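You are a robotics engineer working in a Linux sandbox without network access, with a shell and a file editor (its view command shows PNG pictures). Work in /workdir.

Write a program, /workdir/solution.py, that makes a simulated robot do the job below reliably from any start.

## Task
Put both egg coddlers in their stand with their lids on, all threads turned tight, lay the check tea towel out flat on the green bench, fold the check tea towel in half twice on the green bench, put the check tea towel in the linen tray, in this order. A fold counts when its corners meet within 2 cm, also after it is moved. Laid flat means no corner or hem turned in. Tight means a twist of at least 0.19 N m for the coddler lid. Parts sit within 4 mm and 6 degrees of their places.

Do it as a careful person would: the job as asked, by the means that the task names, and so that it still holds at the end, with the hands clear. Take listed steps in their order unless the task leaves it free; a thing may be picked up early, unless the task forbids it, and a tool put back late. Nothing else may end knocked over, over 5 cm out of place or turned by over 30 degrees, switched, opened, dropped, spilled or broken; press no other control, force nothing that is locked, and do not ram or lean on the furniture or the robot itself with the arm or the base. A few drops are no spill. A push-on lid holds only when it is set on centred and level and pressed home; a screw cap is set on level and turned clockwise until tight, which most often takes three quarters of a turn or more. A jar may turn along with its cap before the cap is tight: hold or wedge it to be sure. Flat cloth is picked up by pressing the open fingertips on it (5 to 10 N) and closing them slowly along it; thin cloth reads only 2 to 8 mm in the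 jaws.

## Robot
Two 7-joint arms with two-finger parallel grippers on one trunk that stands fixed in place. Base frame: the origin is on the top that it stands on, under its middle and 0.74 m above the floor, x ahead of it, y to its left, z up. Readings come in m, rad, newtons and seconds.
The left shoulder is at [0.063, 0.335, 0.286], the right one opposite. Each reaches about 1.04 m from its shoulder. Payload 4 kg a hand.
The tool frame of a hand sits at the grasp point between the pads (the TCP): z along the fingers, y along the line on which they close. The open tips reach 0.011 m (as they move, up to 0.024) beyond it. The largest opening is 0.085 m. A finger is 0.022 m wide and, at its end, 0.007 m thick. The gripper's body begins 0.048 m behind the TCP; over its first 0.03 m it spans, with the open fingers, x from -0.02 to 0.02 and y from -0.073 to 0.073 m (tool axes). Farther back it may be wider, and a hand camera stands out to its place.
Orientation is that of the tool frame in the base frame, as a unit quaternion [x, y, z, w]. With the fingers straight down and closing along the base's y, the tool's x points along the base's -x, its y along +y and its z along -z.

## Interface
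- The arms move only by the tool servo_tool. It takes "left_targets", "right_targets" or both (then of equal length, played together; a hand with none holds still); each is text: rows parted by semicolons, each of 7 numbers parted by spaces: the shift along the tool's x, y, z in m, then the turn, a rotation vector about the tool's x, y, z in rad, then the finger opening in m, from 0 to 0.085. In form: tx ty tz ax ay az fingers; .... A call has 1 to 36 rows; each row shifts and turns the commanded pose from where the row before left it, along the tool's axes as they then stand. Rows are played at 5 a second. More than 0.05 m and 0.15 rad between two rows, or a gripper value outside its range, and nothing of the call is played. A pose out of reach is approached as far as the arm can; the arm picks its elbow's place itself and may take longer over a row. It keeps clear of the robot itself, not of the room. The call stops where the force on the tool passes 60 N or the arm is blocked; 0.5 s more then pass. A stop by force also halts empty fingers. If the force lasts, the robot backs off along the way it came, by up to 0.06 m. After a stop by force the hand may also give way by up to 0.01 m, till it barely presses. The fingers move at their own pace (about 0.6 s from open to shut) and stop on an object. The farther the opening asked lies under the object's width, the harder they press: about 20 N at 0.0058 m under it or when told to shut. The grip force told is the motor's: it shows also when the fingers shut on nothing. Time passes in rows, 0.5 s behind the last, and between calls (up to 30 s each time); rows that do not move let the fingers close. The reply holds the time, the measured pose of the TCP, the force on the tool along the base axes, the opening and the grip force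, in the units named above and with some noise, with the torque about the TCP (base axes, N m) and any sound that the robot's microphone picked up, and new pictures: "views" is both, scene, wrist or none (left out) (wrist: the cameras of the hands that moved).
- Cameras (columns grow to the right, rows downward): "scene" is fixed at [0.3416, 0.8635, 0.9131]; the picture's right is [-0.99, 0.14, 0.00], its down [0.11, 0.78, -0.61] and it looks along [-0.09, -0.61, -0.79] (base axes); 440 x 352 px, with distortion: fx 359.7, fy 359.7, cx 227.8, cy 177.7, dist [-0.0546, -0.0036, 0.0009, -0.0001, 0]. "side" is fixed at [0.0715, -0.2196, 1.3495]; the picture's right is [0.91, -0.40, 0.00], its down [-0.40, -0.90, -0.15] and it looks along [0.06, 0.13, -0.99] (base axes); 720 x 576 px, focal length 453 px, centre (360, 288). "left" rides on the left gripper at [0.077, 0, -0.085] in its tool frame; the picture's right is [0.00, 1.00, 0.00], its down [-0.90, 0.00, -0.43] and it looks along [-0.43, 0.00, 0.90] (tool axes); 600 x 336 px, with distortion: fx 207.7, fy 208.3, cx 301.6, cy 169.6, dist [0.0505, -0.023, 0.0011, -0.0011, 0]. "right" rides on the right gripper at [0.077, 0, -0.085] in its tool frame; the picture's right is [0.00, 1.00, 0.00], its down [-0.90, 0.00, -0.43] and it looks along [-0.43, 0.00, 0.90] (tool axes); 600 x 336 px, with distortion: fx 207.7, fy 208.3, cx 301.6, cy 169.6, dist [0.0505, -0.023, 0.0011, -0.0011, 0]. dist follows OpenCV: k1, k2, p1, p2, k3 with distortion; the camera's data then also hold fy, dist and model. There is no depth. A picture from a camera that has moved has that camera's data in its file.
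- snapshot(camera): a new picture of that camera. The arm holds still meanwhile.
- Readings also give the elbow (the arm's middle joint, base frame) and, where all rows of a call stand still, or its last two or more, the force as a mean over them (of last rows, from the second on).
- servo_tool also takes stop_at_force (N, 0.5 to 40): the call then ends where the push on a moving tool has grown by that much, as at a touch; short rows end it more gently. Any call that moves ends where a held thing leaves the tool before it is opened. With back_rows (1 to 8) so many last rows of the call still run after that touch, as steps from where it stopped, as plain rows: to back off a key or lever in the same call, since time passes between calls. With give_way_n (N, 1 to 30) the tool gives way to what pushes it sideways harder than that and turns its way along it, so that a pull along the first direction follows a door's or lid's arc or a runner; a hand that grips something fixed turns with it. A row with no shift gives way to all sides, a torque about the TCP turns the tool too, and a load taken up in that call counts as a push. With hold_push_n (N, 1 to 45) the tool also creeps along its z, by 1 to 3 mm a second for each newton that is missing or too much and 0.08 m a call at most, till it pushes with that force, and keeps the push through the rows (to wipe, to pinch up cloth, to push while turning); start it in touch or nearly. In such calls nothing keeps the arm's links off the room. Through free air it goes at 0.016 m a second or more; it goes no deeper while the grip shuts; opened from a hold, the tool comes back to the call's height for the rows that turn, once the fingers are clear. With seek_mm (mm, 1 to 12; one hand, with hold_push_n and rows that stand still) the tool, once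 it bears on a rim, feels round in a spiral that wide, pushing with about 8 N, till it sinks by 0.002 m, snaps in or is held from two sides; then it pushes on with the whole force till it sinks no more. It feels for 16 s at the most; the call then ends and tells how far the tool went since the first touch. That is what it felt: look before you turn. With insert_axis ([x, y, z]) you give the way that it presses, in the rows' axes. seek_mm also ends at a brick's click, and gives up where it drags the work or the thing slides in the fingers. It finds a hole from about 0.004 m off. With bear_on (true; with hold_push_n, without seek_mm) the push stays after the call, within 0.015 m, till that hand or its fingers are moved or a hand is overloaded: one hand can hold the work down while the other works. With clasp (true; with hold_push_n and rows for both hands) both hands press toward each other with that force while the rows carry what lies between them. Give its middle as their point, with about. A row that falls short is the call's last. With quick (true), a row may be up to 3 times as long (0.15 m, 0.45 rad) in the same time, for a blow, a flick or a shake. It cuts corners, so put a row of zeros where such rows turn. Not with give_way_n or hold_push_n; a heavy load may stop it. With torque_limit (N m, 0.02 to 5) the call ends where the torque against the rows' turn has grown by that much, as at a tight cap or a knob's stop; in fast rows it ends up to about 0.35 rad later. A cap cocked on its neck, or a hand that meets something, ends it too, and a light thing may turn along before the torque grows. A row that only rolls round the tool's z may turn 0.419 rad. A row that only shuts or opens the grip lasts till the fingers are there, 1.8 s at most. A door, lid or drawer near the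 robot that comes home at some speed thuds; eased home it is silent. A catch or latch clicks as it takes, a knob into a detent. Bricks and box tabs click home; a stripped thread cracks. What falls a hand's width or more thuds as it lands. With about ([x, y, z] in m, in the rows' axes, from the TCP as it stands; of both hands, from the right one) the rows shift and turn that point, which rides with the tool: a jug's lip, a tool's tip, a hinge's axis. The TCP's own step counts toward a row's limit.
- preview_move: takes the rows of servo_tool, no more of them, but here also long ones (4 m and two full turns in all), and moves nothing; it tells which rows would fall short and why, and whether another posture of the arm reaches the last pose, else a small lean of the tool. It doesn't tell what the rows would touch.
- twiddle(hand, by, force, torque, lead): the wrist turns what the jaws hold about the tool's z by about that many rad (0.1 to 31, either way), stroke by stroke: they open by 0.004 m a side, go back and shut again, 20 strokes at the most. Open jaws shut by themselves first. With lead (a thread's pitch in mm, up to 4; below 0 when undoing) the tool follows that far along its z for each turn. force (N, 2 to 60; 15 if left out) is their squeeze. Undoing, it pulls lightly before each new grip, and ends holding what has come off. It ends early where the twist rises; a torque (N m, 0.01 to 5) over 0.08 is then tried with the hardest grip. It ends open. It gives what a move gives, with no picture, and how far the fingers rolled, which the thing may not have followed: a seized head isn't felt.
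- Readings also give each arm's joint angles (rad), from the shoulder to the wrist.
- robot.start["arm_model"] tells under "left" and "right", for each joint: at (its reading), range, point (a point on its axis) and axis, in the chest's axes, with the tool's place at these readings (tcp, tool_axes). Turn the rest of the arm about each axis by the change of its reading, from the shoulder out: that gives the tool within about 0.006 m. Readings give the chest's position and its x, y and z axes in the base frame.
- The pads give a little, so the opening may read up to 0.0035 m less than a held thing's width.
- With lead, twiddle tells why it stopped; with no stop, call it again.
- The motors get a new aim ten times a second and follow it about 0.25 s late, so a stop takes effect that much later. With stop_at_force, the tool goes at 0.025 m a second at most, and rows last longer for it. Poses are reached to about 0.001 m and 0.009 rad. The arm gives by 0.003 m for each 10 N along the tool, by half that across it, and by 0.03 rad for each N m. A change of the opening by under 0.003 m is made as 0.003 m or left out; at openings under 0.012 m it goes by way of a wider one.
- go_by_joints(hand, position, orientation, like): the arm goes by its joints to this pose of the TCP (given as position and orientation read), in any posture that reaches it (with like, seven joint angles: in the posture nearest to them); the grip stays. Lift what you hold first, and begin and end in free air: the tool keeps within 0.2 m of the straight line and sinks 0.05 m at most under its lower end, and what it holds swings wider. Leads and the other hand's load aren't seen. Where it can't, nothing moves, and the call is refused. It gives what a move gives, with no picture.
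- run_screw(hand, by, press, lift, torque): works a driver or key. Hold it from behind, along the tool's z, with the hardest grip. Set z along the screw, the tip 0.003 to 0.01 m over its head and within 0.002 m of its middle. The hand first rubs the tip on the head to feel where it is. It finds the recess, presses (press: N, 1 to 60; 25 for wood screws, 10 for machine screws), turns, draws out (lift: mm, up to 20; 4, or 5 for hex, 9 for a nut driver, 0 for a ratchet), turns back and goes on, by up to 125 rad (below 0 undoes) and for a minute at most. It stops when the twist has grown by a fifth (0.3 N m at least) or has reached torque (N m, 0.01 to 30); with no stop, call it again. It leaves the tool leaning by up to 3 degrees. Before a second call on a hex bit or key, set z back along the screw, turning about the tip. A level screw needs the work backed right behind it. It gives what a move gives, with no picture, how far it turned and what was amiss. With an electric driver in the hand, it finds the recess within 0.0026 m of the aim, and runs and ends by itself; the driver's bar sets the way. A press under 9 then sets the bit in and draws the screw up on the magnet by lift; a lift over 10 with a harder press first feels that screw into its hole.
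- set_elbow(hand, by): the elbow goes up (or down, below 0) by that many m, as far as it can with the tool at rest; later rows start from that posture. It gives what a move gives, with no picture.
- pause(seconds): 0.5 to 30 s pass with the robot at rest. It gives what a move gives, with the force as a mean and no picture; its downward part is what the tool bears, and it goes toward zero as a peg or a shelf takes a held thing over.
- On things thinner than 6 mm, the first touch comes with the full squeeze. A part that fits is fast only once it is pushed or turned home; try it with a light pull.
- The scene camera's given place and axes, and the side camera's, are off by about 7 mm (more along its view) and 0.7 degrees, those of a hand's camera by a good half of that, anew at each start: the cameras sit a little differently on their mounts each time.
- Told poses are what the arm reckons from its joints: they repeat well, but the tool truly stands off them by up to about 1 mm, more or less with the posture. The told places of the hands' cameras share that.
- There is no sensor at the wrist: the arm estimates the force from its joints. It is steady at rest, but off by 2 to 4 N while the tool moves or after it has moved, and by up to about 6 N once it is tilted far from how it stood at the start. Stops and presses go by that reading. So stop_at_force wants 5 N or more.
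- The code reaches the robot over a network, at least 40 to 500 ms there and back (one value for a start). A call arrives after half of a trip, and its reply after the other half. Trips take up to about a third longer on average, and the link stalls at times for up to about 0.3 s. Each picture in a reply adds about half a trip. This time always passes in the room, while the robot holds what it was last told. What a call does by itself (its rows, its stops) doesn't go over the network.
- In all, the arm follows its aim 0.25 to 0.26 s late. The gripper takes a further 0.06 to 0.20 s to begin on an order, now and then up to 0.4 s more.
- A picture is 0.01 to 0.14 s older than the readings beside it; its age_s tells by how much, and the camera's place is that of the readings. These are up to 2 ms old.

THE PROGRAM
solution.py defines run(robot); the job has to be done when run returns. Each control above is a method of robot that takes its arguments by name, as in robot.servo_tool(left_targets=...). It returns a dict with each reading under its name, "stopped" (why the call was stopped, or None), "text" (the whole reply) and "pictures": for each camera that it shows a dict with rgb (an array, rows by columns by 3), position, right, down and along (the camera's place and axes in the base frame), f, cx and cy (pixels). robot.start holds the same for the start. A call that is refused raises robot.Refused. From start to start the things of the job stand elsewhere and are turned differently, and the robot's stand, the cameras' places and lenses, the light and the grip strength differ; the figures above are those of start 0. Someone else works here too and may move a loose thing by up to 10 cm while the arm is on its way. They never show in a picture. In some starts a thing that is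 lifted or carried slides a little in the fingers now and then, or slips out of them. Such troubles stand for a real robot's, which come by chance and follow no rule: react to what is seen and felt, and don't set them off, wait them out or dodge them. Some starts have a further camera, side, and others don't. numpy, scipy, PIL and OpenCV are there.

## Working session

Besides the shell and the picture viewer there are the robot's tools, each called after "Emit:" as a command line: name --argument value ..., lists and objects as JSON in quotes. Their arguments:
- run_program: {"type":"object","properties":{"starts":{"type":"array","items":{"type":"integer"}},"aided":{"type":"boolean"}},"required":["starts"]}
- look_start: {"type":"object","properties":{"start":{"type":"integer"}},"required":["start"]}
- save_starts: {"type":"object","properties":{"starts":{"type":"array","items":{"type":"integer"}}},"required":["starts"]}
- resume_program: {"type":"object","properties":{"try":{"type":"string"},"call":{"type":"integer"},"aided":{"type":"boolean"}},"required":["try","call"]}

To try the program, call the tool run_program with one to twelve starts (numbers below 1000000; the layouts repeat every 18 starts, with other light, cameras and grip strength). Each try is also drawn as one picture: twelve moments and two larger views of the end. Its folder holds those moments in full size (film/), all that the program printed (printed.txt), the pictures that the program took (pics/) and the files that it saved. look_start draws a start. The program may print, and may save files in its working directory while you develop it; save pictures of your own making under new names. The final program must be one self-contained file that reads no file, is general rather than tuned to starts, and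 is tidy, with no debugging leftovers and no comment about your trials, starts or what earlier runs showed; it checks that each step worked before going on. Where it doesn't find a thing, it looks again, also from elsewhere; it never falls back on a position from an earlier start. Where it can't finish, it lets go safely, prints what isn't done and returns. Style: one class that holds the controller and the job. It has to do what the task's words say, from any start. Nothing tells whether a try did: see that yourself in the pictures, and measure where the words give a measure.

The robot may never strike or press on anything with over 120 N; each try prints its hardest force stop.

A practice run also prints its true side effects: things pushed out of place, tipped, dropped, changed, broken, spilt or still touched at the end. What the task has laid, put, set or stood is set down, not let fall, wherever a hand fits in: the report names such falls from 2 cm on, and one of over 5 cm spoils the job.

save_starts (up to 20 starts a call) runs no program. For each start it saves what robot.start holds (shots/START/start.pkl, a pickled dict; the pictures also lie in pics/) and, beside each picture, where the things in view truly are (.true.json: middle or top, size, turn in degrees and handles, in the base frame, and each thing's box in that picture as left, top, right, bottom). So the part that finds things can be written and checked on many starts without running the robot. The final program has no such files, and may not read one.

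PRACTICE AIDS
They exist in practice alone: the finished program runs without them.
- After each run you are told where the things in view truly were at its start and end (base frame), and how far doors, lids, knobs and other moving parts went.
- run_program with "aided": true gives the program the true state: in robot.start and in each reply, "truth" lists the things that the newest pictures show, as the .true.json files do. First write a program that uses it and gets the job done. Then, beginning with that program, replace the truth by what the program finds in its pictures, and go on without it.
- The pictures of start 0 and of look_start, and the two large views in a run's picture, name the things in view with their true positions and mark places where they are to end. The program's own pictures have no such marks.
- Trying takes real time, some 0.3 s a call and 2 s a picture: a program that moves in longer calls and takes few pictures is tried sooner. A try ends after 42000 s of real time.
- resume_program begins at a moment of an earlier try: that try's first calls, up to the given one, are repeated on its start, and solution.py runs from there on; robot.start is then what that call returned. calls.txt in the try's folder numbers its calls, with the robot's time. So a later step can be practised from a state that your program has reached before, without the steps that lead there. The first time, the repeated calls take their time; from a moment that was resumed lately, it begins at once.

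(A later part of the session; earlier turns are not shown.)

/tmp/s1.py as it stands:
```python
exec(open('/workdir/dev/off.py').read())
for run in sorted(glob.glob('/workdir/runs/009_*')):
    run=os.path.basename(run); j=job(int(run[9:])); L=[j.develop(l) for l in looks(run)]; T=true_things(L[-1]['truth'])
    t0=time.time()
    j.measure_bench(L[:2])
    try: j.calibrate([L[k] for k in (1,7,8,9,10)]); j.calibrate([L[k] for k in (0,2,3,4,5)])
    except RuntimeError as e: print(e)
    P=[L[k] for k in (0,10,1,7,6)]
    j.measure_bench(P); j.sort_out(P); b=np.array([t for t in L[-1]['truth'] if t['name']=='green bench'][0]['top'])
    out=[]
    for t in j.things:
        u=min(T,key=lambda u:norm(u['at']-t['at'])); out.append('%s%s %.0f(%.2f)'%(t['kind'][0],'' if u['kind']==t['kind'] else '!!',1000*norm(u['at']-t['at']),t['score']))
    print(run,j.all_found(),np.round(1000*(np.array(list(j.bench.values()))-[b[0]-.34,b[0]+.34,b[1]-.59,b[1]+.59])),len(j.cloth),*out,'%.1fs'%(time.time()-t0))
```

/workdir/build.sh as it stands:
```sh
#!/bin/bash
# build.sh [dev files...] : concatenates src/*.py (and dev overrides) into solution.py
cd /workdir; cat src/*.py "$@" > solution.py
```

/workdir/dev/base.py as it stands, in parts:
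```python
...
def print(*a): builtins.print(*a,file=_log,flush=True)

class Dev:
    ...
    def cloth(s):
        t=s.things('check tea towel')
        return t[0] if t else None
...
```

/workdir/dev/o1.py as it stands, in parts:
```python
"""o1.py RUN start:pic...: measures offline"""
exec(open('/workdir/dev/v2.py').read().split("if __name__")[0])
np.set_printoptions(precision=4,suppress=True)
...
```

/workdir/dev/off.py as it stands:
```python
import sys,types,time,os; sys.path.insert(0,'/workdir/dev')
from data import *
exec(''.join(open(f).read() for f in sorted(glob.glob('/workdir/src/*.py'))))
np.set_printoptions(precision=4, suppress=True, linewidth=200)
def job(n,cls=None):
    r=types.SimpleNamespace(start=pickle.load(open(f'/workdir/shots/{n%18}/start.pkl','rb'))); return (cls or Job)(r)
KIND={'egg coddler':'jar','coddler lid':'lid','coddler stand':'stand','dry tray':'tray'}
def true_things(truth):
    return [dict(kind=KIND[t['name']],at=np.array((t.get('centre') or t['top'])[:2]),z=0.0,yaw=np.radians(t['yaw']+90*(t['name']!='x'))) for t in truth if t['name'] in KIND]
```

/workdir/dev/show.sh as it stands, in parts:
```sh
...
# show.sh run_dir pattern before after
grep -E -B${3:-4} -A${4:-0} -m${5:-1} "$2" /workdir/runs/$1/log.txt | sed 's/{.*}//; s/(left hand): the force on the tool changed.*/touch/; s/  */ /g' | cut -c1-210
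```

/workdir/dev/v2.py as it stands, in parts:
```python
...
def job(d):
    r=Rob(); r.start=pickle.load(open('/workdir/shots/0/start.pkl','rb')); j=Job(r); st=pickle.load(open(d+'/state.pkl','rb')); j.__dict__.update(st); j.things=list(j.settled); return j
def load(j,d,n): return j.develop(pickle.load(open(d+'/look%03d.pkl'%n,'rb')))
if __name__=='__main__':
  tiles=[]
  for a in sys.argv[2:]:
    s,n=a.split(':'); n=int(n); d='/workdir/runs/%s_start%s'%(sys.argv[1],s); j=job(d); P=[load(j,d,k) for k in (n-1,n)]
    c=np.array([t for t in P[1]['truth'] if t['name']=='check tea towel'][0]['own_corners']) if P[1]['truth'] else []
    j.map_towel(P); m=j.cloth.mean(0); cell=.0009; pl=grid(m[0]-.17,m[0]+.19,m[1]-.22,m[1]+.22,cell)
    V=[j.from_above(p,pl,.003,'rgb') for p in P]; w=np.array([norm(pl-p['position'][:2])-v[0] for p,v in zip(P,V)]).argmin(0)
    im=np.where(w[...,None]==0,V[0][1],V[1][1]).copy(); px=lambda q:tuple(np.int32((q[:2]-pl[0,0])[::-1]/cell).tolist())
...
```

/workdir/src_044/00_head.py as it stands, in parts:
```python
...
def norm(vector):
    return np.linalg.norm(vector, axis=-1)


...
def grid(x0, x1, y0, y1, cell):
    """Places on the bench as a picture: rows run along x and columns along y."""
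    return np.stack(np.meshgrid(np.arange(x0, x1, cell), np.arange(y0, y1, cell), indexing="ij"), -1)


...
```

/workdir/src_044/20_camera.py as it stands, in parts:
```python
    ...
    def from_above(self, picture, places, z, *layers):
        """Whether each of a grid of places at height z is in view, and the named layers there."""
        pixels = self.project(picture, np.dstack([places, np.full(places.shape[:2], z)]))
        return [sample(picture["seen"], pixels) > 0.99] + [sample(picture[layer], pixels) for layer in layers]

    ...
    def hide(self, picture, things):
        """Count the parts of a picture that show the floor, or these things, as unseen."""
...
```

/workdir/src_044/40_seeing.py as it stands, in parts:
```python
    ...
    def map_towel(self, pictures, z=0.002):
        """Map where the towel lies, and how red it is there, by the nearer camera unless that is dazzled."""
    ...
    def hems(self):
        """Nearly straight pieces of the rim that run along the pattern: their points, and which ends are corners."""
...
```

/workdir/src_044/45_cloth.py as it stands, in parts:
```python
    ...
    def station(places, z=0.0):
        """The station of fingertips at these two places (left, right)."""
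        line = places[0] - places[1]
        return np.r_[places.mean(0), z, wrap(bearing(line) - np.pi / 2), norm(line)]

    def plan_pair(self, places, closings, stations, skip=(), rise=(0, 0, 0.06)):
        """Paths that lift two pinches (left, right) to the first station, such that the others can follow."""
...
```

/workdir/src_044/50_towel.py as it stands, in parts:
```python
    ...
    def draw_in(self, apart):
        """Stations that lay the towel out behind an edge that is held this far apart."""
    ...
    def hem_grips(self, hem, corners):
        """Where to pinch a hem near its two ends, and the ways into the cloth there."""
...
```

```bash
cd /workdir; python3 dev/s1.py 044; python3 dev/b1.py 044 1042 1040
```

```text
027 38>shake! 40>shake 42>F24c1@114 44>35c1@-96 46>AWAY42c2@-177 48>drag 50>fold1 52>fold2 57>20c1@100 59>shake! 61>shake 63>20c0@108! 65>20c0@107 67>38c1@85 69>fold1 71>fold2 74>stow(0)+drag
030 37>shake 39>AWAY41c2@178 41>drag 43>fold1 45>fold2 48>stow(0)+drag
032 38>shake! 40>shake 42>F23c1@115 44>39c2@-98 46>AWAY42c2@179 48>drag 50>fold1 52>fold2 55>stow(0)+drag
033 34>shake 36>F37c1@-162 38>24c1@-109 40>41c1@-88 42>fold1 44>fold2 47>stow(0)+drag
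034 38>shake 40>AWAY43c2@-179 42>drag 44>fold1 48>30c2@89 50>41c1@-90 52>AWAY42c2@-179 54>drag 56>fold1 58>fold2 61>stow(0)+drag
035 39>shake 41>25c1@-110 43>41c1@-89 45>AWAY42c2@179 47>drag 49>fold1 51>fold2 56>19c1@-74 58>29c2@-87 60>41c2@-89 62>fold1 64>fold2 69>21c1@-74 71>F30c2@-168 73>AWAY42c2@-178 75>drag 77>fold1 79>fold2 82>stow(0)+drag
036 34>shake 36>F20c0@174 38>F35c2@171 40>AWAY41c2@178 42>drag 44>F40c2@179 46>AWAY41c2@177 48>drag 50>brush 52>F41c2@-176 54>AWAY42c2@179 56>drag 58>fold1 60>fold2 65>19c1@-72 67>28c1@-91 69>33c1@90 71>AWAY41c2@-179 73>drag 75>fold1 77>fold2 80>stow(0)+drag 92>stow(0)
037 39>shake 41>F28c1@-116 43>38c2@100 45>F37c2@179 47>F38c2@-177 49>F39c2@-178 51>AWAY40c2@-179 53>drag 55>fold1 57>fold2 60>stow(0)+drag
038 35>shake 37>F30c1@125 39>38c1@-87 41>F39c2@179 43>F38c2@175 45>27c2@-93 47>36c1@92 49>drag 51>AWAY42c2@-177 53>drag 55>fold1 57>fold2 62>21c0@104 64>shake 66>F23c1@-166 68>shake 70>F28c1@145! 72>26c2@-85 74>36c1@-87! 76>36c1@94 78>AWAY42c2@-169 80>drag 82>fold1 84>fold2 87>stow(0)+drag
040 37>shake 39>AWAY42c2@178 41>drag 43>fold1 47>21c2@-71 49>31c2@-93 51>31c1@89 53>F31c1@-180 55>F38c2@-177 57>AWAY42c2@179 59>drag 61>fold1 65>20c2@-71 67>30c2@-89 69>31c1@91 71>30c2@-90 73>32c1@-88 75>AWAY41c2@177 77>drag 79>fold1 83>31c2@16 85>F24c1@-170 87>F26c1@119 89>30c1@-93 91>F39c2@173 93>AWAY39c2@-178 95>drag 97>brush 99>F42c2@-179 101>AWAY43c2@-179 103>drag 105>fold1 107>fold2 110>stow(0)+drag
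042 37>shake 39>F25c2@116 41>30c1@-99 43>AWAY42c2@178 45>drag 47>F42c2@179 49>42c2@0 51>F41c1@179 53>AWAY42c2@-179 55>drag 57>fold1 59>fold2 64>21c2@106 66>shake! 68>shake 70>shake 72>hem 21 c0 [0.3668 0.1291] [0.2039 0.2281] flipped+shake 74>shake 76>hem 25 c0 [0.1584 0.2608] [0.162  0.0232] in+shake 78>shake 80>shake 82>shake 84>shake 86>shake 88>shake 90>shake 92>shake 94>shake 96>shake 98>shake 100>F23c1@123 102>31c1@-88 104>brush 106>AWAY42c2@178 108>drag 110>brush 112>F42c2@-180 114>AWAY41c2@-177 116>drag 118>brush 120>F40c2@179 122>AWAY42c2@-176 124>drag 126>F42c2@179 128>42c2@0 130>AWAY40c2@-179 132>drag 134>brush
043 42>shake 44>F27c1@-159! 46>F34c1@-158 48>F23c1@125 50>32c0@-96 52>brush 54>AWAY41c2@175 56>drag 58>fold1 60>fold2 63>stow(0)+drag
1040 unwind right p37 None (-139,-231,-88,-219 s67) shake | p39 None (-141,6,-123,-16 s14) away42c2 | p41 None (-98,0,-94,0 s7) drag | p43 None (1,5,3,-4 s8) fold1 | p45 None (1,13,1,4 s5)  | p47 None (-97,-102,-97,-113 s5) in21c2 | p49 None (-38,-156,8,-124 s65) in31c2 | p51 None (4,-116,3,-115 s12) in31c1 | p53 None (-24,-62,3,-32 s47) flipped31c1 | p55 None (-40,-27,-30,-22 s38) flipped38c2 | p57 None (-50,2,-29,3 s8) away42c2 | p59 None (-102,4,-102,1 s5) drag | p61 None (2,4,3,-2 s8) fold1 | p63 None (0,12,0,3 s6)  | p65 None (-97,-105,-97,-112 s8) in20c2 | p67 None (12,-77,-5,-214 s28) in30c2 | p69 None (15,-112,15,-115 s9) in31c1 | p71 None (-20,-15,1,-29 s48) flipped39c2 in30c2 | p73 None (10,-115,9,-114 s11) in32c1 | p75 None (-1,-3,-36,-18 s62) away41c2 | p77 None (-100,-3,-90,-1 s6) drag | p79 None (1,6,4,-3 s6) fold1 | p81 None (1,17,1,5 s5)  | p83 None (-96,-99,-96,-111 s7) in31c2 | p85 None (-79,-105,-108,-107 s18) flipped24c1 | p87 None (-59,-115,-44,60 s126) flipped26c1 | p89 None (-8,-174,-9,-136 s52) in30c1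 | p91 None (-53,-15,-15,-57 s36) flipped39c2 | p93 None (-29,-29,-51,-26 s9) away39c2 | p95 None (-99,-1,-100,0 s5) drag | p97 None (-2,3,6,-3 s10) brush1 | p99 None (-1,3,6,-3 s10) flipped42c2 | p101 None (-36,4,-30,3 s8) away43c2 | p103 None (-106,-6,-99,6 s8) drag | p105 None (-1,4,3,-5 s7) fold1 | p107 None (-1,10,-1,4 s6) fold2 | p110 None (6,-160,6,-160 s7) stow drag | p118 None (1,0,8,0 s10) 
1042 unwind right p37 None (-153,-180,-132,-184 s72) shake | p39 None (-76,-118,-104,30 s57) flipped25c2 | p41 None (-55,-202,-55,-171 s47) in30c1 | p43 None (-37,-3,-33,-18 s22) away42c2 | p45 None (-128,-4,-124,-11 s16) drag | p47 None (-31,-4,-32,-3 s7) flipped42c2 | p49 None (-37,-12,-28,6 s12) in42c2 | p51 None (-49,-16,-45,-3 s13) flipped41c1 | p53 None (-56,-1,-46,-32 s13) away42c2 | p55 None (-97,0,-98,-16 s9) drag | p57 None (-3,-2,4,-9 s9) fold1 | p59 None (0,-3,0,-1 s7) fold2 | p62 None (-1,-169,-1,-163 s5)  | p64 None (-100,-285,-98,-280 s7) in21c2 | p66 None (-101,-142,-85,-107 s66) shake | p68 None (-103,-130,-93,-108 s64) shake | p70 None (-111,-80,-108,6 s95) shake | p72 None (-176,-31,-67,-81 s69) flipped21c0 shake | p74 None (-147,-171,-133,20 s73) shake | p76 None (-150,-58,-119,-29 s67) in25c0 shake | p78 None (-176,-74,-173,-11 s35) shake | p80 None (-133,-54,-145,-45 s84) shake | p82 None (-173,-115,-134,3 s71) shake | p84 None (-136,-197,-10,37 s122) shake | p86 None (-213,-49,-199,-46 s40) shake | p88 None (-144,-286,-23,23 s68) shake | p90 None (-150,-102,-156,-21 s79) shake | p92 None (-187,-94,-175,-35 s64) shake | p94 None (-137,-132,-129,-16 s99) shake | p96 None (-212,-62,-170,-20 s57) shake | p98 None (-144,-146,-151,-1 s76) shake | p100 None (-87,-57,-125,34 s96) flipped23c1 | p102 None (0,-123,4,-136 s18) in31c1 | p104 None (-12,-29,-18,-50 s11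) brush6 | p106 None (-8,4,-1,-28 s11) away42c2 | p108 None (-98,0,-101,-18 s8) drag | p110 None (3,6,-19,-21 s10) brush1 | p112 None (2,6,-17,-20 s10) flipped42c2 | p114 None (-31,-16,-35,7 s12) away41c2 | p116 None (-98,-10,-93,2 s7) drag | p118 None (2,-12,-1,3 s16) brush1 | p120 None (-3,-17,-2,4 s11) flipped40c2 | p122 None (-45,-1,-58,-4 s6) away42c2 | p124 None (-112,-1,-101,-15 s11) drag | p126 None (3,2,-1,-10 s9) flipped42c2 | p128 None (-30,-13,-36,6 s12) in42c2 | p130 None (-46,-14,-42,-1 s15) away40c2 | p132 None (-116,-7,-99,-2 s8) drag | p134 None (1,-12,-2,2 s13) brush1 | p136 None (-2,-26,-3,6 s12) 
```

```bash
cd /workdir && for s in 1027 1030 1032 1033 1034 1035 1036 1037 1038 1040 1042 1043; do echo "== $s $(grep -m1 '^lane' runs/044_start$s/log.txt | cut -c1-60)"; awk '/ACT fold2/{f=1;n=0} f&&/VIEW/{n++} f&&n==1&&/VIEW|sides/{printf "%s | ", $0} f&&n>1{f=0;print ""}' runs/044_start$s/log.txt | sed 's/  */ /g' | cut -c1-330; done; python3 - <<'E'
import glob,os,re
d='/workdir/runs/044_start1042'
for f in sorted(glob.glob(d+'/look*.pkl'))[::12]: print(os.path.basename(f),int(os.path.getmtime(f)-os.path.getmtime(d+'/look001.pkl')),end='; ')
E
```

```text
== 1027 lane -0.10999999999999988 {'back': np.float64(-0.15499999999
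[302] 658s VIEW pics 55 | sides [ 0.0046 -0.1528 0.0022 -0.1593] stray 0.0140 | sides [ 0.0046 0.0042 0.0022 -0.0023] stray 0.0140 | sides: meet -0.0037 0.0065 0.19 | 
[423] 954s VIEW pics 74 | sides [-0.001 -0.1586 -0.001 -0.1589] stray 0.0037 | sides [-0.001 -0.0016 -0.001 -0.0019] stray 0.0037 | sides: meet -0.0062 -0.0030 0.34 | sides: off -0.0605 skew 0.281 | 
== 1030 lane -0.10499999999999987 {'back': np.float64(-0.15499999999
[260] 567s VIEW pics 48 | sides [ 0.0076 -0.1552 0.0076 -0.153 ] stray 0.0066 | sides [0.0076 0.0018 0.0076 0.004 ] stray 0.0066 | sides: meet 0.0025 0.0012 0.33 | sides: off -0.0618 skew 0.312 | 
== 1032 lane -0.1399999999999999 {'back': np.float64(-0.102999999999
[308] 659s VIEW pics 55 | sides [ 0.0019 -0.163 0.0019 -0.1714] stray 0.0080 | sides [ 0.0019 -0.006 0.0019 -0.0144] stray 0.0080 | sides: meet -0.0087 -0.0088 0.30 | sides: off -0.0652 skew 0.326 | 
== 1033 lane 2.220446049250313e-16 {'back': np.float64(-0.1069999999
[271] 637s VIEW pics 47 | sides [ 0.0007 -0.1564 0.0007 -0.1559] stray 0.0059 | sides [0.0007 0.0006 0.0007 0.0011] stray 0.0059 | sides: meet -0.0025 0.0056 0.34 | sides: off -0.0619 skew 0.285 | 
== 1034 lane -0.0249999999999998 {'back': np.float64(-0.106999999999
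[321] 677s VIEW pics 61 | sides [ 0.0015 -0.1548 0.0015 -0.1563] stray 0.0038 | sides [0.0015 0.0022 0.0015 0.0007] stray 0.0038 | sides: meet -0.0062 0.0060 0.33 | sides: off -0.0658 skew 0.334 | 
== 1035 lane -0.014999999999999791 {'back': np.float64(-0.1029999999
[309] 744s VIEW pics 54 | sides [ 0.0034 -0.1506 0.0034 -0.1665] stray 0.0098 | sides [ 0.0034 0.0064 0.0034 -0.0095] stray 0.0098 | sides: meet -0.0187 0.0025 0.33 | 
[390] 990s VIEW pics 67 | sides [ 0.009 -0.1616 0.009 -0.1193] stray 0.0342 | sides [ 0.009 -0.0046 0.009 0.0377] stray 0.0342 | 
[472] 1232s VIEW pics 82 | sides [-0.0017 -0.1568 -0.0017 -0.1636] stray 0.0051 | sides [-0.0017 0.0002 -0.0017 -0.0066] stray 0.0051 | sides: meet -0.0062 0.0029 0.34 | sides: off -0.0650 skew 0.208 | 
== 1036 lane 2.220446049250313e-16 {'back': np.float64(-0.1029999999
[363] 794s VIEW pics 63 | sides [ 0.0009 -0.15 0.0009 -0.1653] stray 0.0080 | sides [ 0.0009 0.007 0.0009 -0.0083] stray 0.0080 | sides: meet -0.0137 0.0105 0.29 | 
[461] 1046s VIEW pics 80 | sides [ 0.0018 -0.1546 0.0018 -0.1608] stray 0.0109 | sides [ 0.0018 0.0024 0.0018 -0.0038] stray 0.0109 | sides: meet -0.0037 0.0026 0.29 | sides: off -0.0659 skew 0.294 | 
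== 1037 lane 2.220446049250313e-16 {'back': np.float64(-0.1069999999
[344] 837s VIEW pics 60 | sides [ 0.0089 -0.1577 0.0089 -0.1584] stray 0.0067 | sides [ 0.0089 -0.0007 0.0089 -0.0014] stray 0.0067 | sides: meet 0.0013 -0.0045 0.34 | sides: off -0.0655 skew 0.297 | 
== 1038 lane -0.07999999999999985 {'back': np.float64(-0.15499999999
[342] 805s VIEW pics 60 | sides [ 0.0191 -0.1568 0.0191 -0.1466] stray 0.0202 | sides [0.0191 0.0002 0.0191 0.0104] stray 0.0202 | 
[528] 1311s VIEW pics 87 | sides [ 0.0169 -0.1543 0.0169 -0.1491] stray 0.0192 | sides [0.0169 0.0027 0.0169 0.0079] stray 0.0192 | sides: meet 0.0050 0.0024 0.34 | sides: off -0.0655 skew 0.287 | 
== 1040 lane 0.04000000000000026 {'back': np.float64(-0.202999999999
[639] 1714s VIEW pics 110 | sides [ 0.0062 -0.1601 0.0062 -0.1599] stray 0.0076 | sides [ 0.0062 -0.0031 0.0062 -0.0029] stray 0.0076 | sides: meet -0.0013 0.0077 0.33 | sides: off -0.0609 skew 0.306 | 
== 1042 lane 0.04000000000000026 {'back': np.float64(-0.202999999999
[355] 855s VIEW pics 62 | sides [-0.0008 -0.1686 -0.0006 -0.1634] stray 0.0059 | sides [-0.0008 -0.0116 -0.0006 -0.0064] stray 0.0059 | sides: meet 0.0088 -0.0190 0.30 | 
== 1043 lane -0.20499999999999996 {'back': np.float64(-0.15499999999
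[374] 813s VIEW pics 63 | sides [ 0.0014 -0.1535 0.0014 -0.1455] stray 0.0095 | sides [0.0014 0.0035 0.0014 0.0115] stray 0.0095 | sides: meet -0.0025 0.0125 0.33 | sides: off -0.0637 skew 0.268 | 
look001.pkl 0; look013.pkl 178; look025.pkl 791; look037.pkl 1255; look049.pkl 3315; look061.pkl 5577; look073.pkl 7653; look085.pkl 10016; look097.pkl 12432; look109.pkl 15084; look121.pkl 16268; look133.pkl 17536; 
```

```bash
cd /workdir && python3 dev/v5.py 044 1042:68 1042:70 1042:74 1042:78 1042:80 1042:82 1042:86 1042:90 1042:92 1042:94 1042:96 1042:98
```

```text
(no output)
```

View /workdir/view/a.png

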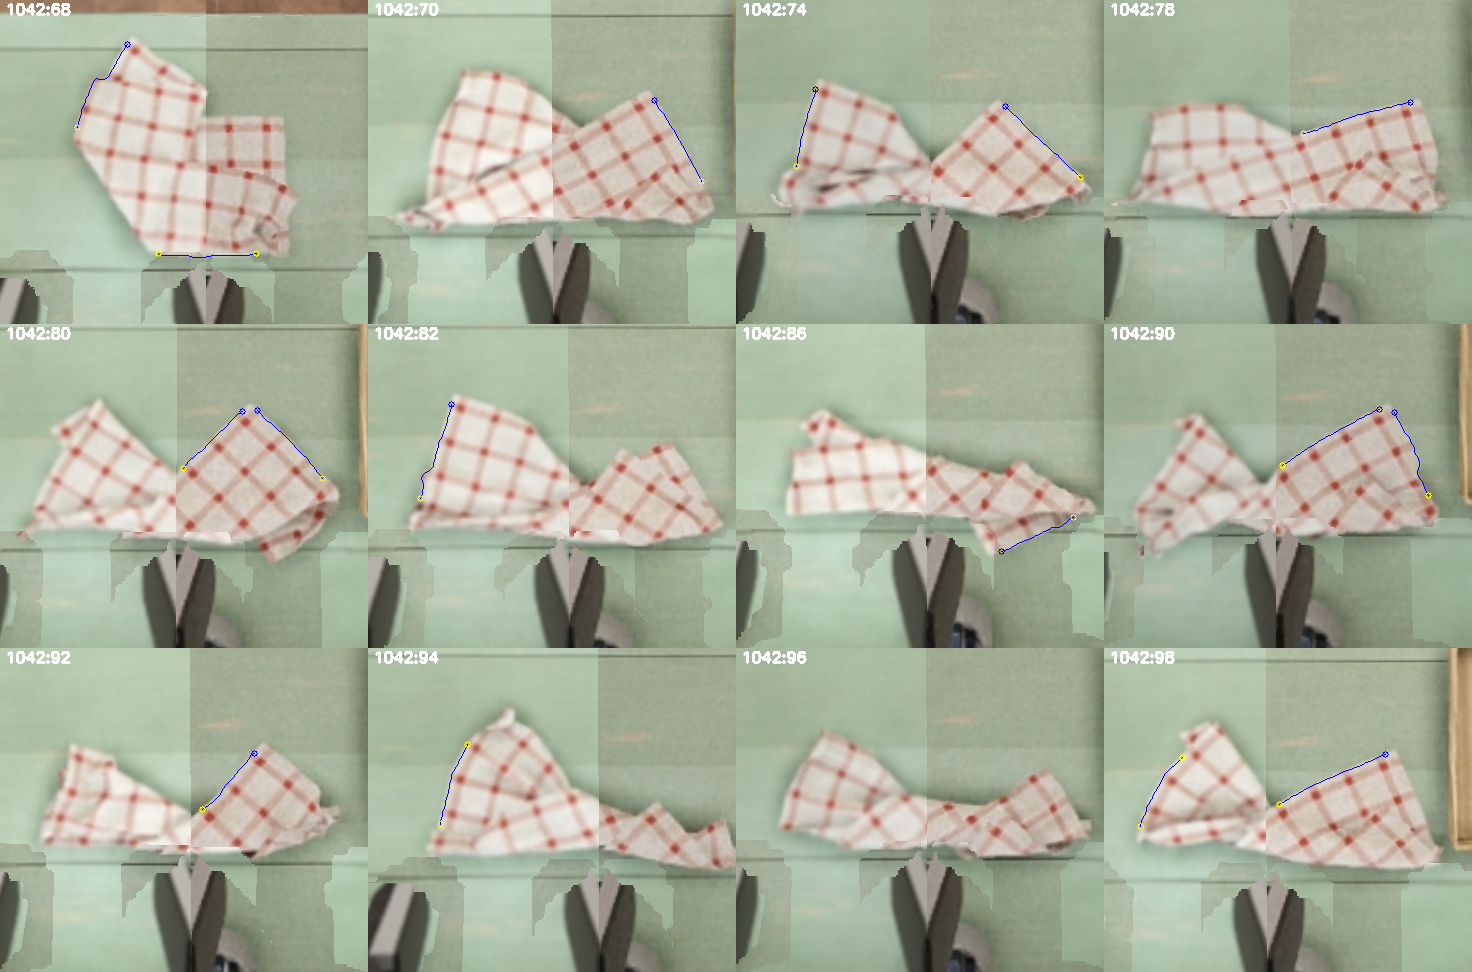

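```bash
cd /workdir && cat > dev/v7.py <<'E'
"""v7.py RUN start:pic ... : close top-down sheet of packets"""
exec(open('/workdir/dev/v2.py').read().split("if __name__")[0])
tiles=[]
for a in sys.argv[2:]:
    s,n=a.split(':'); n=int(n); d='/workdir/runs/%s_start%s'%(sys.argv[1],s); j=job(d); P=[load(j,d,k) for k in (n-1,n)]
    for p in P: j.hide(p,j.settled)
    j.map_towel(P); m=j.cloth.mean(0); cell=.0007; pl=grid(m[0]-.15,m[0]+.15,m[1]-.13,m[1]+.13,cell)
    V=[j.from_above(p,pl,.003,'rgb') for p in P]; k=int(np.argmin([norm(m-p['position'][:2]) for p in P]))
    im=V[k][1].copy(); px=lambda q:tuple(np.int32((q[:2]-pl[0,0])[::-1]/cell).tolist())
    im=np.uint8(np.clip((im-90.)*1.5,0,255))
    im=im[::-1,::-1].copy(); cv2.putText(im,a,(5,14),0,.5,(0,0,0),2); tiles.append(im[:426,:368])
while len(tiles)%4: tiles.append(0*tiles[0])
cv2.imwrite('/workdir/view/a.png',np.vstack([np.hstack(tiles[i:i+4]) for i in range(0,len(tiles),4)])[:,:,::-1])
E
python3 dev/v7.py 044 1027:55 1035:54 1035:67 1036:63 1038:60 1042:62 1038:87 1034:61; for s in 1027 1035 1036 1038 1042 1034; do echo == $s; grep -A22 'ACT fold2' runs/044_start$s/log.txt | grep -E 'pressed|turned over|off|plans|short|stopped' | sed 's/  */ /g' | cut -c1-200; done
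```

```text
== 1027
 sides: off 0.0004 skew 0.315
 sides: plans [0.011 0.007 0.008 0.007 0.011 0.007 0.008 0.007]
[294] 638s pressed [ 0.386 -0.213 0.026 -2.828 -0.009 -0.106] 0.0032 F[ 4. -4. 12.] [ 0.564 -0.174 0.016 0.309 0.001 1.205] 0.0028 F[-3. -1. 0.]
[297] 645s turned over [ 0.292 0.063 0.038 -2.83 -0.048 0.304] 0.0020 F[ 3. -0. 1.] [ 0.476 0.104 0.037 0.315 -0.053 -0.303] 0.0028 F[-4. -0. -1.]
[311] 681s pressed [ 0.332 -0.033 0.028 0.098 0.012 -0.005] 0.0020 F[ 2. -1. 13.] [0.494 0.002 0.028 0.158 0.003 0.008] 0.0088 F[-1. 2. 13.]
[312] 682s short [ 0.327 -0.027 0.079 0.1 -0.009 0.012] 0.0020 F[ 2. -0. -0.] [ 0.492 -0.002 0.078 0.156 -0.005 -0.008] 0.0076 F[-1. 2. -0.]
 [315] stopped: stopped in row 5 (left hand): the force on the tool changed by as much as was asked; the commanded pose now li
 sides: off 0.0004 skew 0.307
 sides: plans [0.011 0.007 0.008 0.007 0.011 0.007 0.008 0.007]
[415] 939s pressed [ 0.385 -0.21 0.026 -2.842 -0.003 -0.099] 0.0036 F[ 4. -3. 12.] [ 0.565 -0.17 0.016 0.301 -0.006 1.202] 0.0028 F[-3. 1. -2.]
[418] 945s turned over [ 0.294 0.066 0.039 -2.844 -0.051 0.296] 0.0024 F[ 2. -2. 2.] [ 0.479 0.104 0.037 0.297 -0.051 -0.301] 0.0028 F[-1. 0. -0.]
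 sides: off -0.0605 skew 0.281
[427] 968s pressed [ 0.501 0.094 0.028 -0.008 -0.001 -0.158] 0.0000 F[-5. 0. 20.] [ 0.5 -0.022 0.028 0.009 0.009 0.156] 0.0000 F[-4. 1. 21.]
 sides: off 0.0004 skew 0.000
== 1035
 sides: off 0.0024 skew 0.315
 sides: plans [0.019 0.015 0.01 0.006 0.019 0.015 0.01 0.006]
[301] 723s pressed [ 0.441 -0.175 0.026 -2.845 -0.009 -0.104] 0.0024 F[ 2. -3. 12.] [ 0.62 -0.136 0.016 0.301 0.001 1.195] 0.0024 F[-1. -3. 4.]
[304] 730s turned over [ 0.345 0.098 0.039 -2.845 -0.057 0.299] 0.0024 F[-1. 0. 2.] [ 0.527 0.134 0.039 0.302 0.051 -0.255] 0.0024 F[-3. -0. 1.]
[316] 769s pressed [ 0.526 0.129 0.028 0.222 0.01 -0.003] 0.0024 F[-2. 2. 13.] [0.361 0.088 0.029 0.291 0.007 0.009] 0.0036 F[-1. -1. 13.]
[317] 771s short [ 0.521 0.128 0.078 0.22 -0.012 0.001] 0.0024 F[-3. -2. -1.] [ 0.357 0.081 0.078 0.299 0. -0.012] 0.0032 F[ 2. -0. 0.]
 [320] stopped: stopped in row 5 (left hand): the force on the tool changed by as much as was asked; the commanded pose now li
 sides: off 0.0062 skew 0.330
 sides: plans [0.009 0.015 0.011 0.007 0.019 0.015 0.011 0.007]
[382] 968s pressed [ 0.446 -0.176 0.026 -2.848 0. -0.107] 0.0044 F[ 0. -2. 13.] [ 0.628 -0.137 0.016 0.303 -0.004 1.203] 0.0016 F[-0. -1. 3.]
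[385] 976s turned over [ 0.343 0.092 0.038 -2.846 -0.098 0.299] 0.0016 F[-2. 1. 0.] [ 0.526 0.129 0.038 0.298 0.052 -0.247] 0.0016 F[-1. -1. 0.]
[397] 1013s pressed [ 0.526 0.125 0.028 0.299 0.004 -0.001] 0.0096 F[-0. -0. 13.] [ 0.346 0.076 0.028 0.267 0.008 -0.001] 0.0032 F[-1. -3. 13.]
 [400] stopped: stopped in row 8 (left hand): the force on the tool changed by as much as was asked; the commanded pose now li
 sides: off 0.0008 skew 0.309
 sides: plans [0.01 0.014 0.01 0.008 0.018 0.014 0.01 0.008]
[464] 1210s pressed [ 0.44 -0.175 0.026 -2.854 -0.001 -0.105] 0.0028 F[ 2. -2. 13.] [ 0.619 -0.14 0.016 0.286 -0.006 1.204] 0.0024 F[-1. -2. 4.]
[467] 1217s turned over [ 0.342 0.099 0.038 -2.852 -0.103 0.303] 0.0028 F[ 0. -0. 2.] [ 0.526 0.132 0.038 0.288 -0.009 -0.203] 0.0024 F[-2. -2. 2.]
 sides: off -0.0650 skew 0.208
[476] 1247s pressed [ 0.553 0.128 0.028 0.002 0.004 -0.152] 0.0000 F[-6. 1. 18.] [0.552 0.012 0.029 0.001 0.008 0.162] 0.0000 F[-6. 1. 21.]
 sides: off 0.0004 skew 0.040
== 1036
 sides: off 0.0011 skew 0.305
 sides: plans [0.018 0.014 0.01 0.008 0.018 0.014 0.01 0.008]
[356] 776s pressed [ 0.44 -0.173 0.026 -2.848 -0.004 -0.107] 0.0024 F[ 0. -3. 12.] [ 0.621 -0.14 0.016 0.29 -0. 1.206] 0.0028 F[-2. -1. 2.]
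[358] 781s turned over [ 0.344 0.099 0.038 -2.848 -0.05 0.295] 0.0024 F[-2. -2. 2.] [ 0.525 0.138 0.038 0.295 0.048 -0.25 ] 0.0028 F[-0. -0. 1.]
[370] 812s pressed [ 0.522 0.135 0.028 0.293 0.006 -0.003] 0.0020 F[-1. -0. 13.] [0.36 0.088 0.028 0.301 0.009 0.009] 0.0036 F[ 1. 2. 12.]
 [373] stopped: stopped in row 5 (left hand): the force on the tool changed by as much as was asked; the commanded pose now li
 sides: off 0.0017 skew 0.320
 sides: plans [0.018 0.014 0.009 0.007 0.018 0.014 0.009 0.007]
[454] 1027s pressed [ 0.441 -0.174 0.026 -2.84 -0.002 -0.109] 0.0024 F[ 1. -3. 12.] [ 0.622 -0.136 0.016 0.31 -0.002 1.201] 0.0028 F[-2. -2. 2.]
[456] 1032s turned over [ 0.342 0.098 0.038 -2.838 -0.047 0.295] 0.0024 F[ 1. -0. 1.] [ 0.524 0.138 0.039 0.309 0.045 -0.248] 0.0028 F[0. 0. 2.]
 sides: off -0.0659 skew 0.294
[465] 1059s pressed [ 0.554 0.137 0.028 0. 0.006 -0.152] 0.0000 F[-7. 1. 19.] [0.552 0.024 0.027 0.002 0.004 0.158] 0.0000 F[-6. 0. 20.]
 sides: off 0.0002 skew 0.036
== 1038
 sides: off -0.0032 skew 0.297
 sides: plans [0.01 0.008 0.008 0.009 0.01 0.008 0.008 0.009]
[334] 789s pressed [ 0.38 -0.179 0.025 -2.838 -0.004 -0.105] 0.0032 F[ 3. -4. 12.] [ 0.558 -0.141 0.016 0.31 -0.001 1.204] 0.0029 F[-4. -1. -3.]
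[337] 796s turned over [ 0.296 0.095 0.04 -2.836 -0.003 0.26 ] 0.0029 F[ 3. -0. 0.] [ 0.478 0.138 0.038 0.303 -0.05 -0.301] 0.0029 F[-6. -1. -2.]
[351] 837s pressed [ 0.327 -0.014 0.03 0.303 0.009 -0.005] 0.0048 F[ 3. -2. 13.] [0.499 0.034 0.029 0.182 0.009 0.005] 0.0026 F[-4. -0. 13.]
[352] 839s short [ 0.321 -0.009 0.079 0.303 -0.006 0.011] 0.0026 F[ 0. 0. -1.] [ 0.494 0.031 0.076 0.174 -0.003 -0.006] 0.0019 F[-3. 1. -2.]
 [355] stopped: stopped in row 5 (left hand): the force on the tool changed by as much as was asked; the commanded pose now li
 sides: off -0.0035 skew 0.297
 sides: plans [0.01 0.008 0.008 0.009 0.01 0.008 0.008 0.009]
[520] 1290s pressed [ 0.378 -0.179 0.025 -2.838 -0.001 -0.111] 0.0019 F[ 1. -4. 13.] [ 0.559 -0.141 0.016 0.306 -0. 1.195] 0.0026 F[-2. -1. -2.]
[523] 1297s turned over [ 0.295 0.094 0.038 -2.838 -0.001 0.262] 0.0019 F[ 1. -1. 0.] [ 0.476 0.137 0.038 0.307 -0.051 -0.301] 0.0026 F[-5. 2. -1.]
 sides: off -0.0655 skew 0.287
[532] 1324s pressed [ 0.502 0.137 0.028 -0.002 0. -0.154] 0.0000 F[-5. -1. 21.] [0.5 0.023 0.027 0.006 0. 0.162] 0.0000 F[-8. -0. 22.]
 sides: off -0.0002 skew 0.021
== 1042
 sides: off 0.0054 skew 0.339
 sides: plans [-0.019 -0.019 -0.001 0.002 0.008 0.01 0.01 0.01 ]
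[347] 838s pressed [ 0.345 -0.146 0.026 -2.822 0.005 -0.11 ] 0.0068 F[ 2. -1. 13.] [ 0.525 -0.104 0.016 0.32 -0.002 1.201] 0.0016 F[4. 0. 2.]
[350] 846s turned over [ 0.247 0.118 0.038 -2.826 0.047 0.102] 0.0020 F[1. 0. 1.] [ 0.429 0.161 0.038 0.314 -0.152 -0.153] 0.0016 F[-1. 1. 2.]
[361] 871s pressed [ 0.27 0.011 0.029 0.206 0.002 -0.02 ] 0.0020 F[ 4. -2. 14.] [0.444 0.065 0.029 0.279 0.008 0.003] 0.0040 F[-4. -3. 13.]
 [364] stopped: stopped in row 5 (right hand): the force on the tool changed by as much as was asked; the commanded pose now l
== 1034
 sides: off 0.0000 skew 0.316
 sides: plans [0.008 0.013 0.009 0.007 0.017 0.013 0.009 0.007]
[313] 660s pressed [ 0.434 -0.178 0.026 -2.832 -0.007 -0.108] 0.0021 F[ 2. -4. 13.] [ 0.612 -0.139 0.017 0.313 -0.001 1.208] 0.0024 F[-2. -2. 0.]
[316] 666s turned over [ 0.339 0.096 0.041 -2.826 -0.103 0.293] 0.0015 F[ 4. -1. -1.] [ 0.52 0.138 0.038 0.312 0.046 -0.251] 0.0024 F[-5. -2. 0.]
 sides: off -0.0658 skew 0.334
[325] 690s pressed [ 0.55 0.127 0.028 -0.002 0. -0.152] 0.0000 F[-8. 0. 23.] [0.547 0.013 0.027 0.006 0.002 0.164] 0.0000 F[-6. -0. 21.]
 sides: off 0.0004 skew -0.011
```

View /workdir/view/a.png

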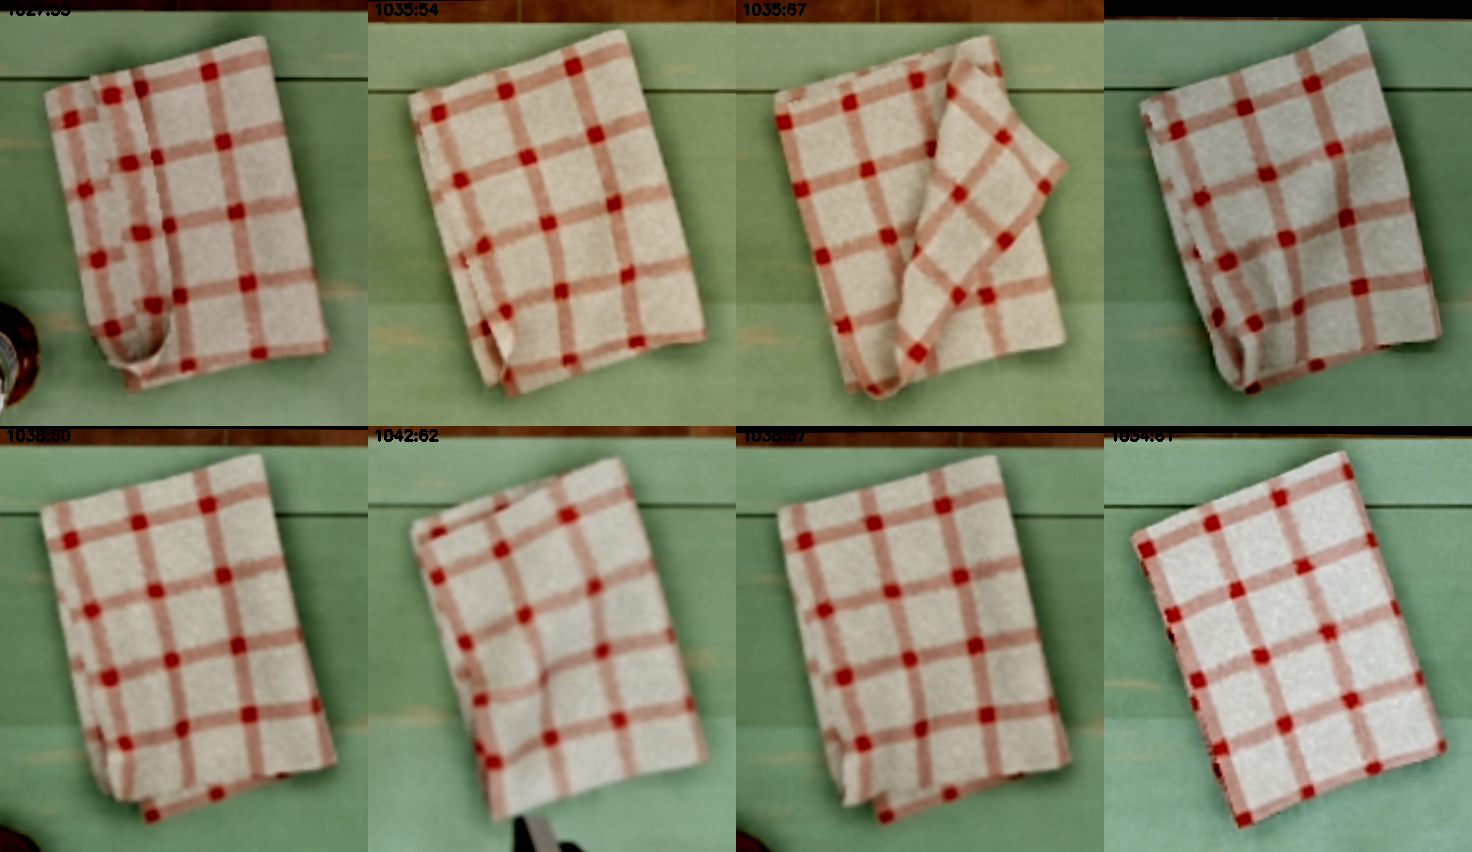

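```bash
cd /workdir && python3 dev/v2.py 044 1040:45 1040:81 1040:107 1042:118 1042:126 1042:134; grep -A12 'ACT fold1' runs/044_start1034/log.txt | head -14 | sed 's/  */ /g' | cut -c1-200; grep calibrated runs/044_start104[02]/log.txt
```

```text
 ACT fold1
 room [-0.0507 -0.0507 0.0239 0.0239] twist [9.8094 9.6821 6.41 6.2827]
 [230] stopped: stopped in row 14 (right hand): the held thing left the tool; the commanded pose is now the measured one
[230] 450s pressed [ 0.265 -0.03 0.026 -0.016 0. -0.004] 0.0027 F[0. 1. 0.] [ 0.544 -0.03 0.026 -0.026 0.01 0.006] 0.0036 F[1. 1. 1.]
[237] 461s VIEW pics 46 
 sides [0.0985 0.0513 0.0941 0.0687] stray 0.0062
[240] 463s VIEW pics 48 
 sides [ 0.0003 -0.0664 -0.004 -0.0475] stray 0.0070
 hems [(37, 1, 1), (30, 1, 1), (30, 0, 1), (28, 1, 0)]
 sides: ACT hem 30 c2 [ 0.2535 -0.21 ] [ 0.543 -0.2141] in
 room [-0.1008 -0.1008 0.01 0.01 ] twist [ 9.7183 10.2744 6.5175 7.0737]
[243] 476s pressed [ 0.264 -0.182 0.026 -0.016 -0.004 -0.006] 0.0024 F[-0. 3. 13.] [ 0.536 -0.183 0.026 -3.138 -0.01 -0.004] 0.0024 F[-0. -0. 13.]
[244] 478s short [ 0.261 -0.178 0.078 -0.016 0.002 0. ] 0.0024 F[-1. 0. -1.] [ 0.532 -0.185 0.079 -3.13 0.004 -0. ] 0.0024 F[ 0. 1. -1.]
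--
runs/044_start1040/log.txt:calibrated True 5 [ 0.7123  0.1962 10.2433 -4.6887  0.4185  2.1543]
runs/044_start1040/log.txt:calibrated True 4 [ -0.6121   2.2499  -2.3075 -10.6751  -2.8455  -6.4591]
runs/044_start1042/log.txt:calibrated True 5 [ 0.046  -0.2996 -1.7196 -2.7553  2.8352 -4.5745]
runs/044_start1042/log.txt:calibrated True 4 [-0.8704 -0.5424 -2.8327  2.1865  3.0015  9.0036]
```

View /workdir/view/a.png

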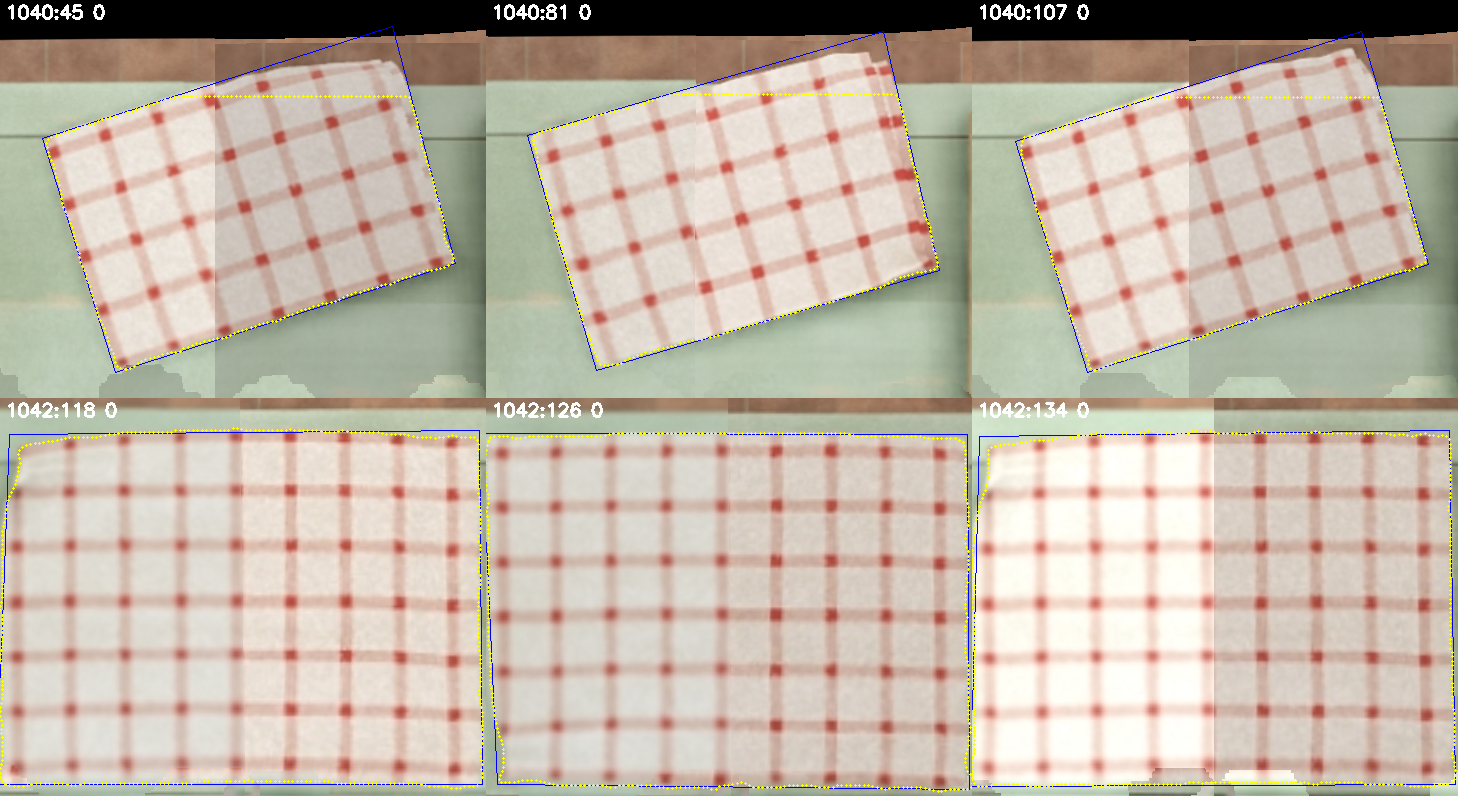

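```bash
cd /workdir && cat > dev/o2.py <<'E'
"""o2.py RUN start:pic...: which short hems can be gripped"""
exec(open('/workdir/dev/v2.py').read().split("if __name__")[0])
np.set_printoptions(precision=3,suppress=True)
for a in sys.argv[2:]:
    s,n=a.split(':'); n=int(n); d='/workdir/runs/%s_start%s'%(sys.argv[1],s); j=job(d); P=[load(j,d,k) for k in (n-1,n)]
    for p in P: j.hide(p,j.settled)
    j.map_towel(P); j.note=lambda *a:None; out=[]
    for hem,corners in j.hems():
        facing,length=j.station(hem[[0,-1]])[3:]
        places,inw=j.hem_grips(hem,corners); ap=norm(places[0]-places[1]); r=''
        for kind,order,ok in (('in',1,abs(facing)<2),('F',-1,abs(facing)>1.1)):
            if ok: r+=' %s%s'%(kind,'+' if j.plan_pair(places[::order],inw[::order],j.draw_in(ap)) else '-')
        out.append('%d/%d c%d @%d%s'%(1000*length,1000*ap,sum(corners),np.degrees(facing),r))
    print(a,' | '.join(out))
E
./build.sh dev/devbase.py; python3 dev/o2.py 044 $(for k in 66 68 70 72 74 76 78 80 82 84 86 88 90 92 94 96 98; do echo 1042:$k; done)
```

```text
1042:66 142/123 c0 @-1 in+ | 127/109 c1 @-125 F- | 118/101 c1 @91 in- F-
1042:68 132/114 c0 @0 in+ | 131/111 c1 @-120 F-
1042:70 127/117 c1 @120 F-
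1042:72 190/169 c0 @-121 F- | 146/136 c1 @150 F+
1042:74 139/130 c1 @137 F- | 107/91 c1 @-103 in- F-
1042:76 225/207 c0 @1 in-
1042:78 150/140 c1 @-163 F+
1042:80 126/113 c1 @133 F- | 111/103 c1 @-136 F-
1042:82 134/116 c1 @-108 in- F-
1042:84 107/88 c0 @-110 in- F-
1042:86 106/99 c1 @25 in-
1042:88 127/118 c1 @-143 F- | 133/119 c1 @119 F-
1042:90 151/138 c1 @-150 F+ | 120/105 c1 @112 in- F-
1042:92 102/100 c1 @-132 F-
1042:94 114/91 c0 @-108 in- F-
1042:96 
1042:98 158/144 c1 @-155 F+ | 109/81 c0 @-121 F-
```

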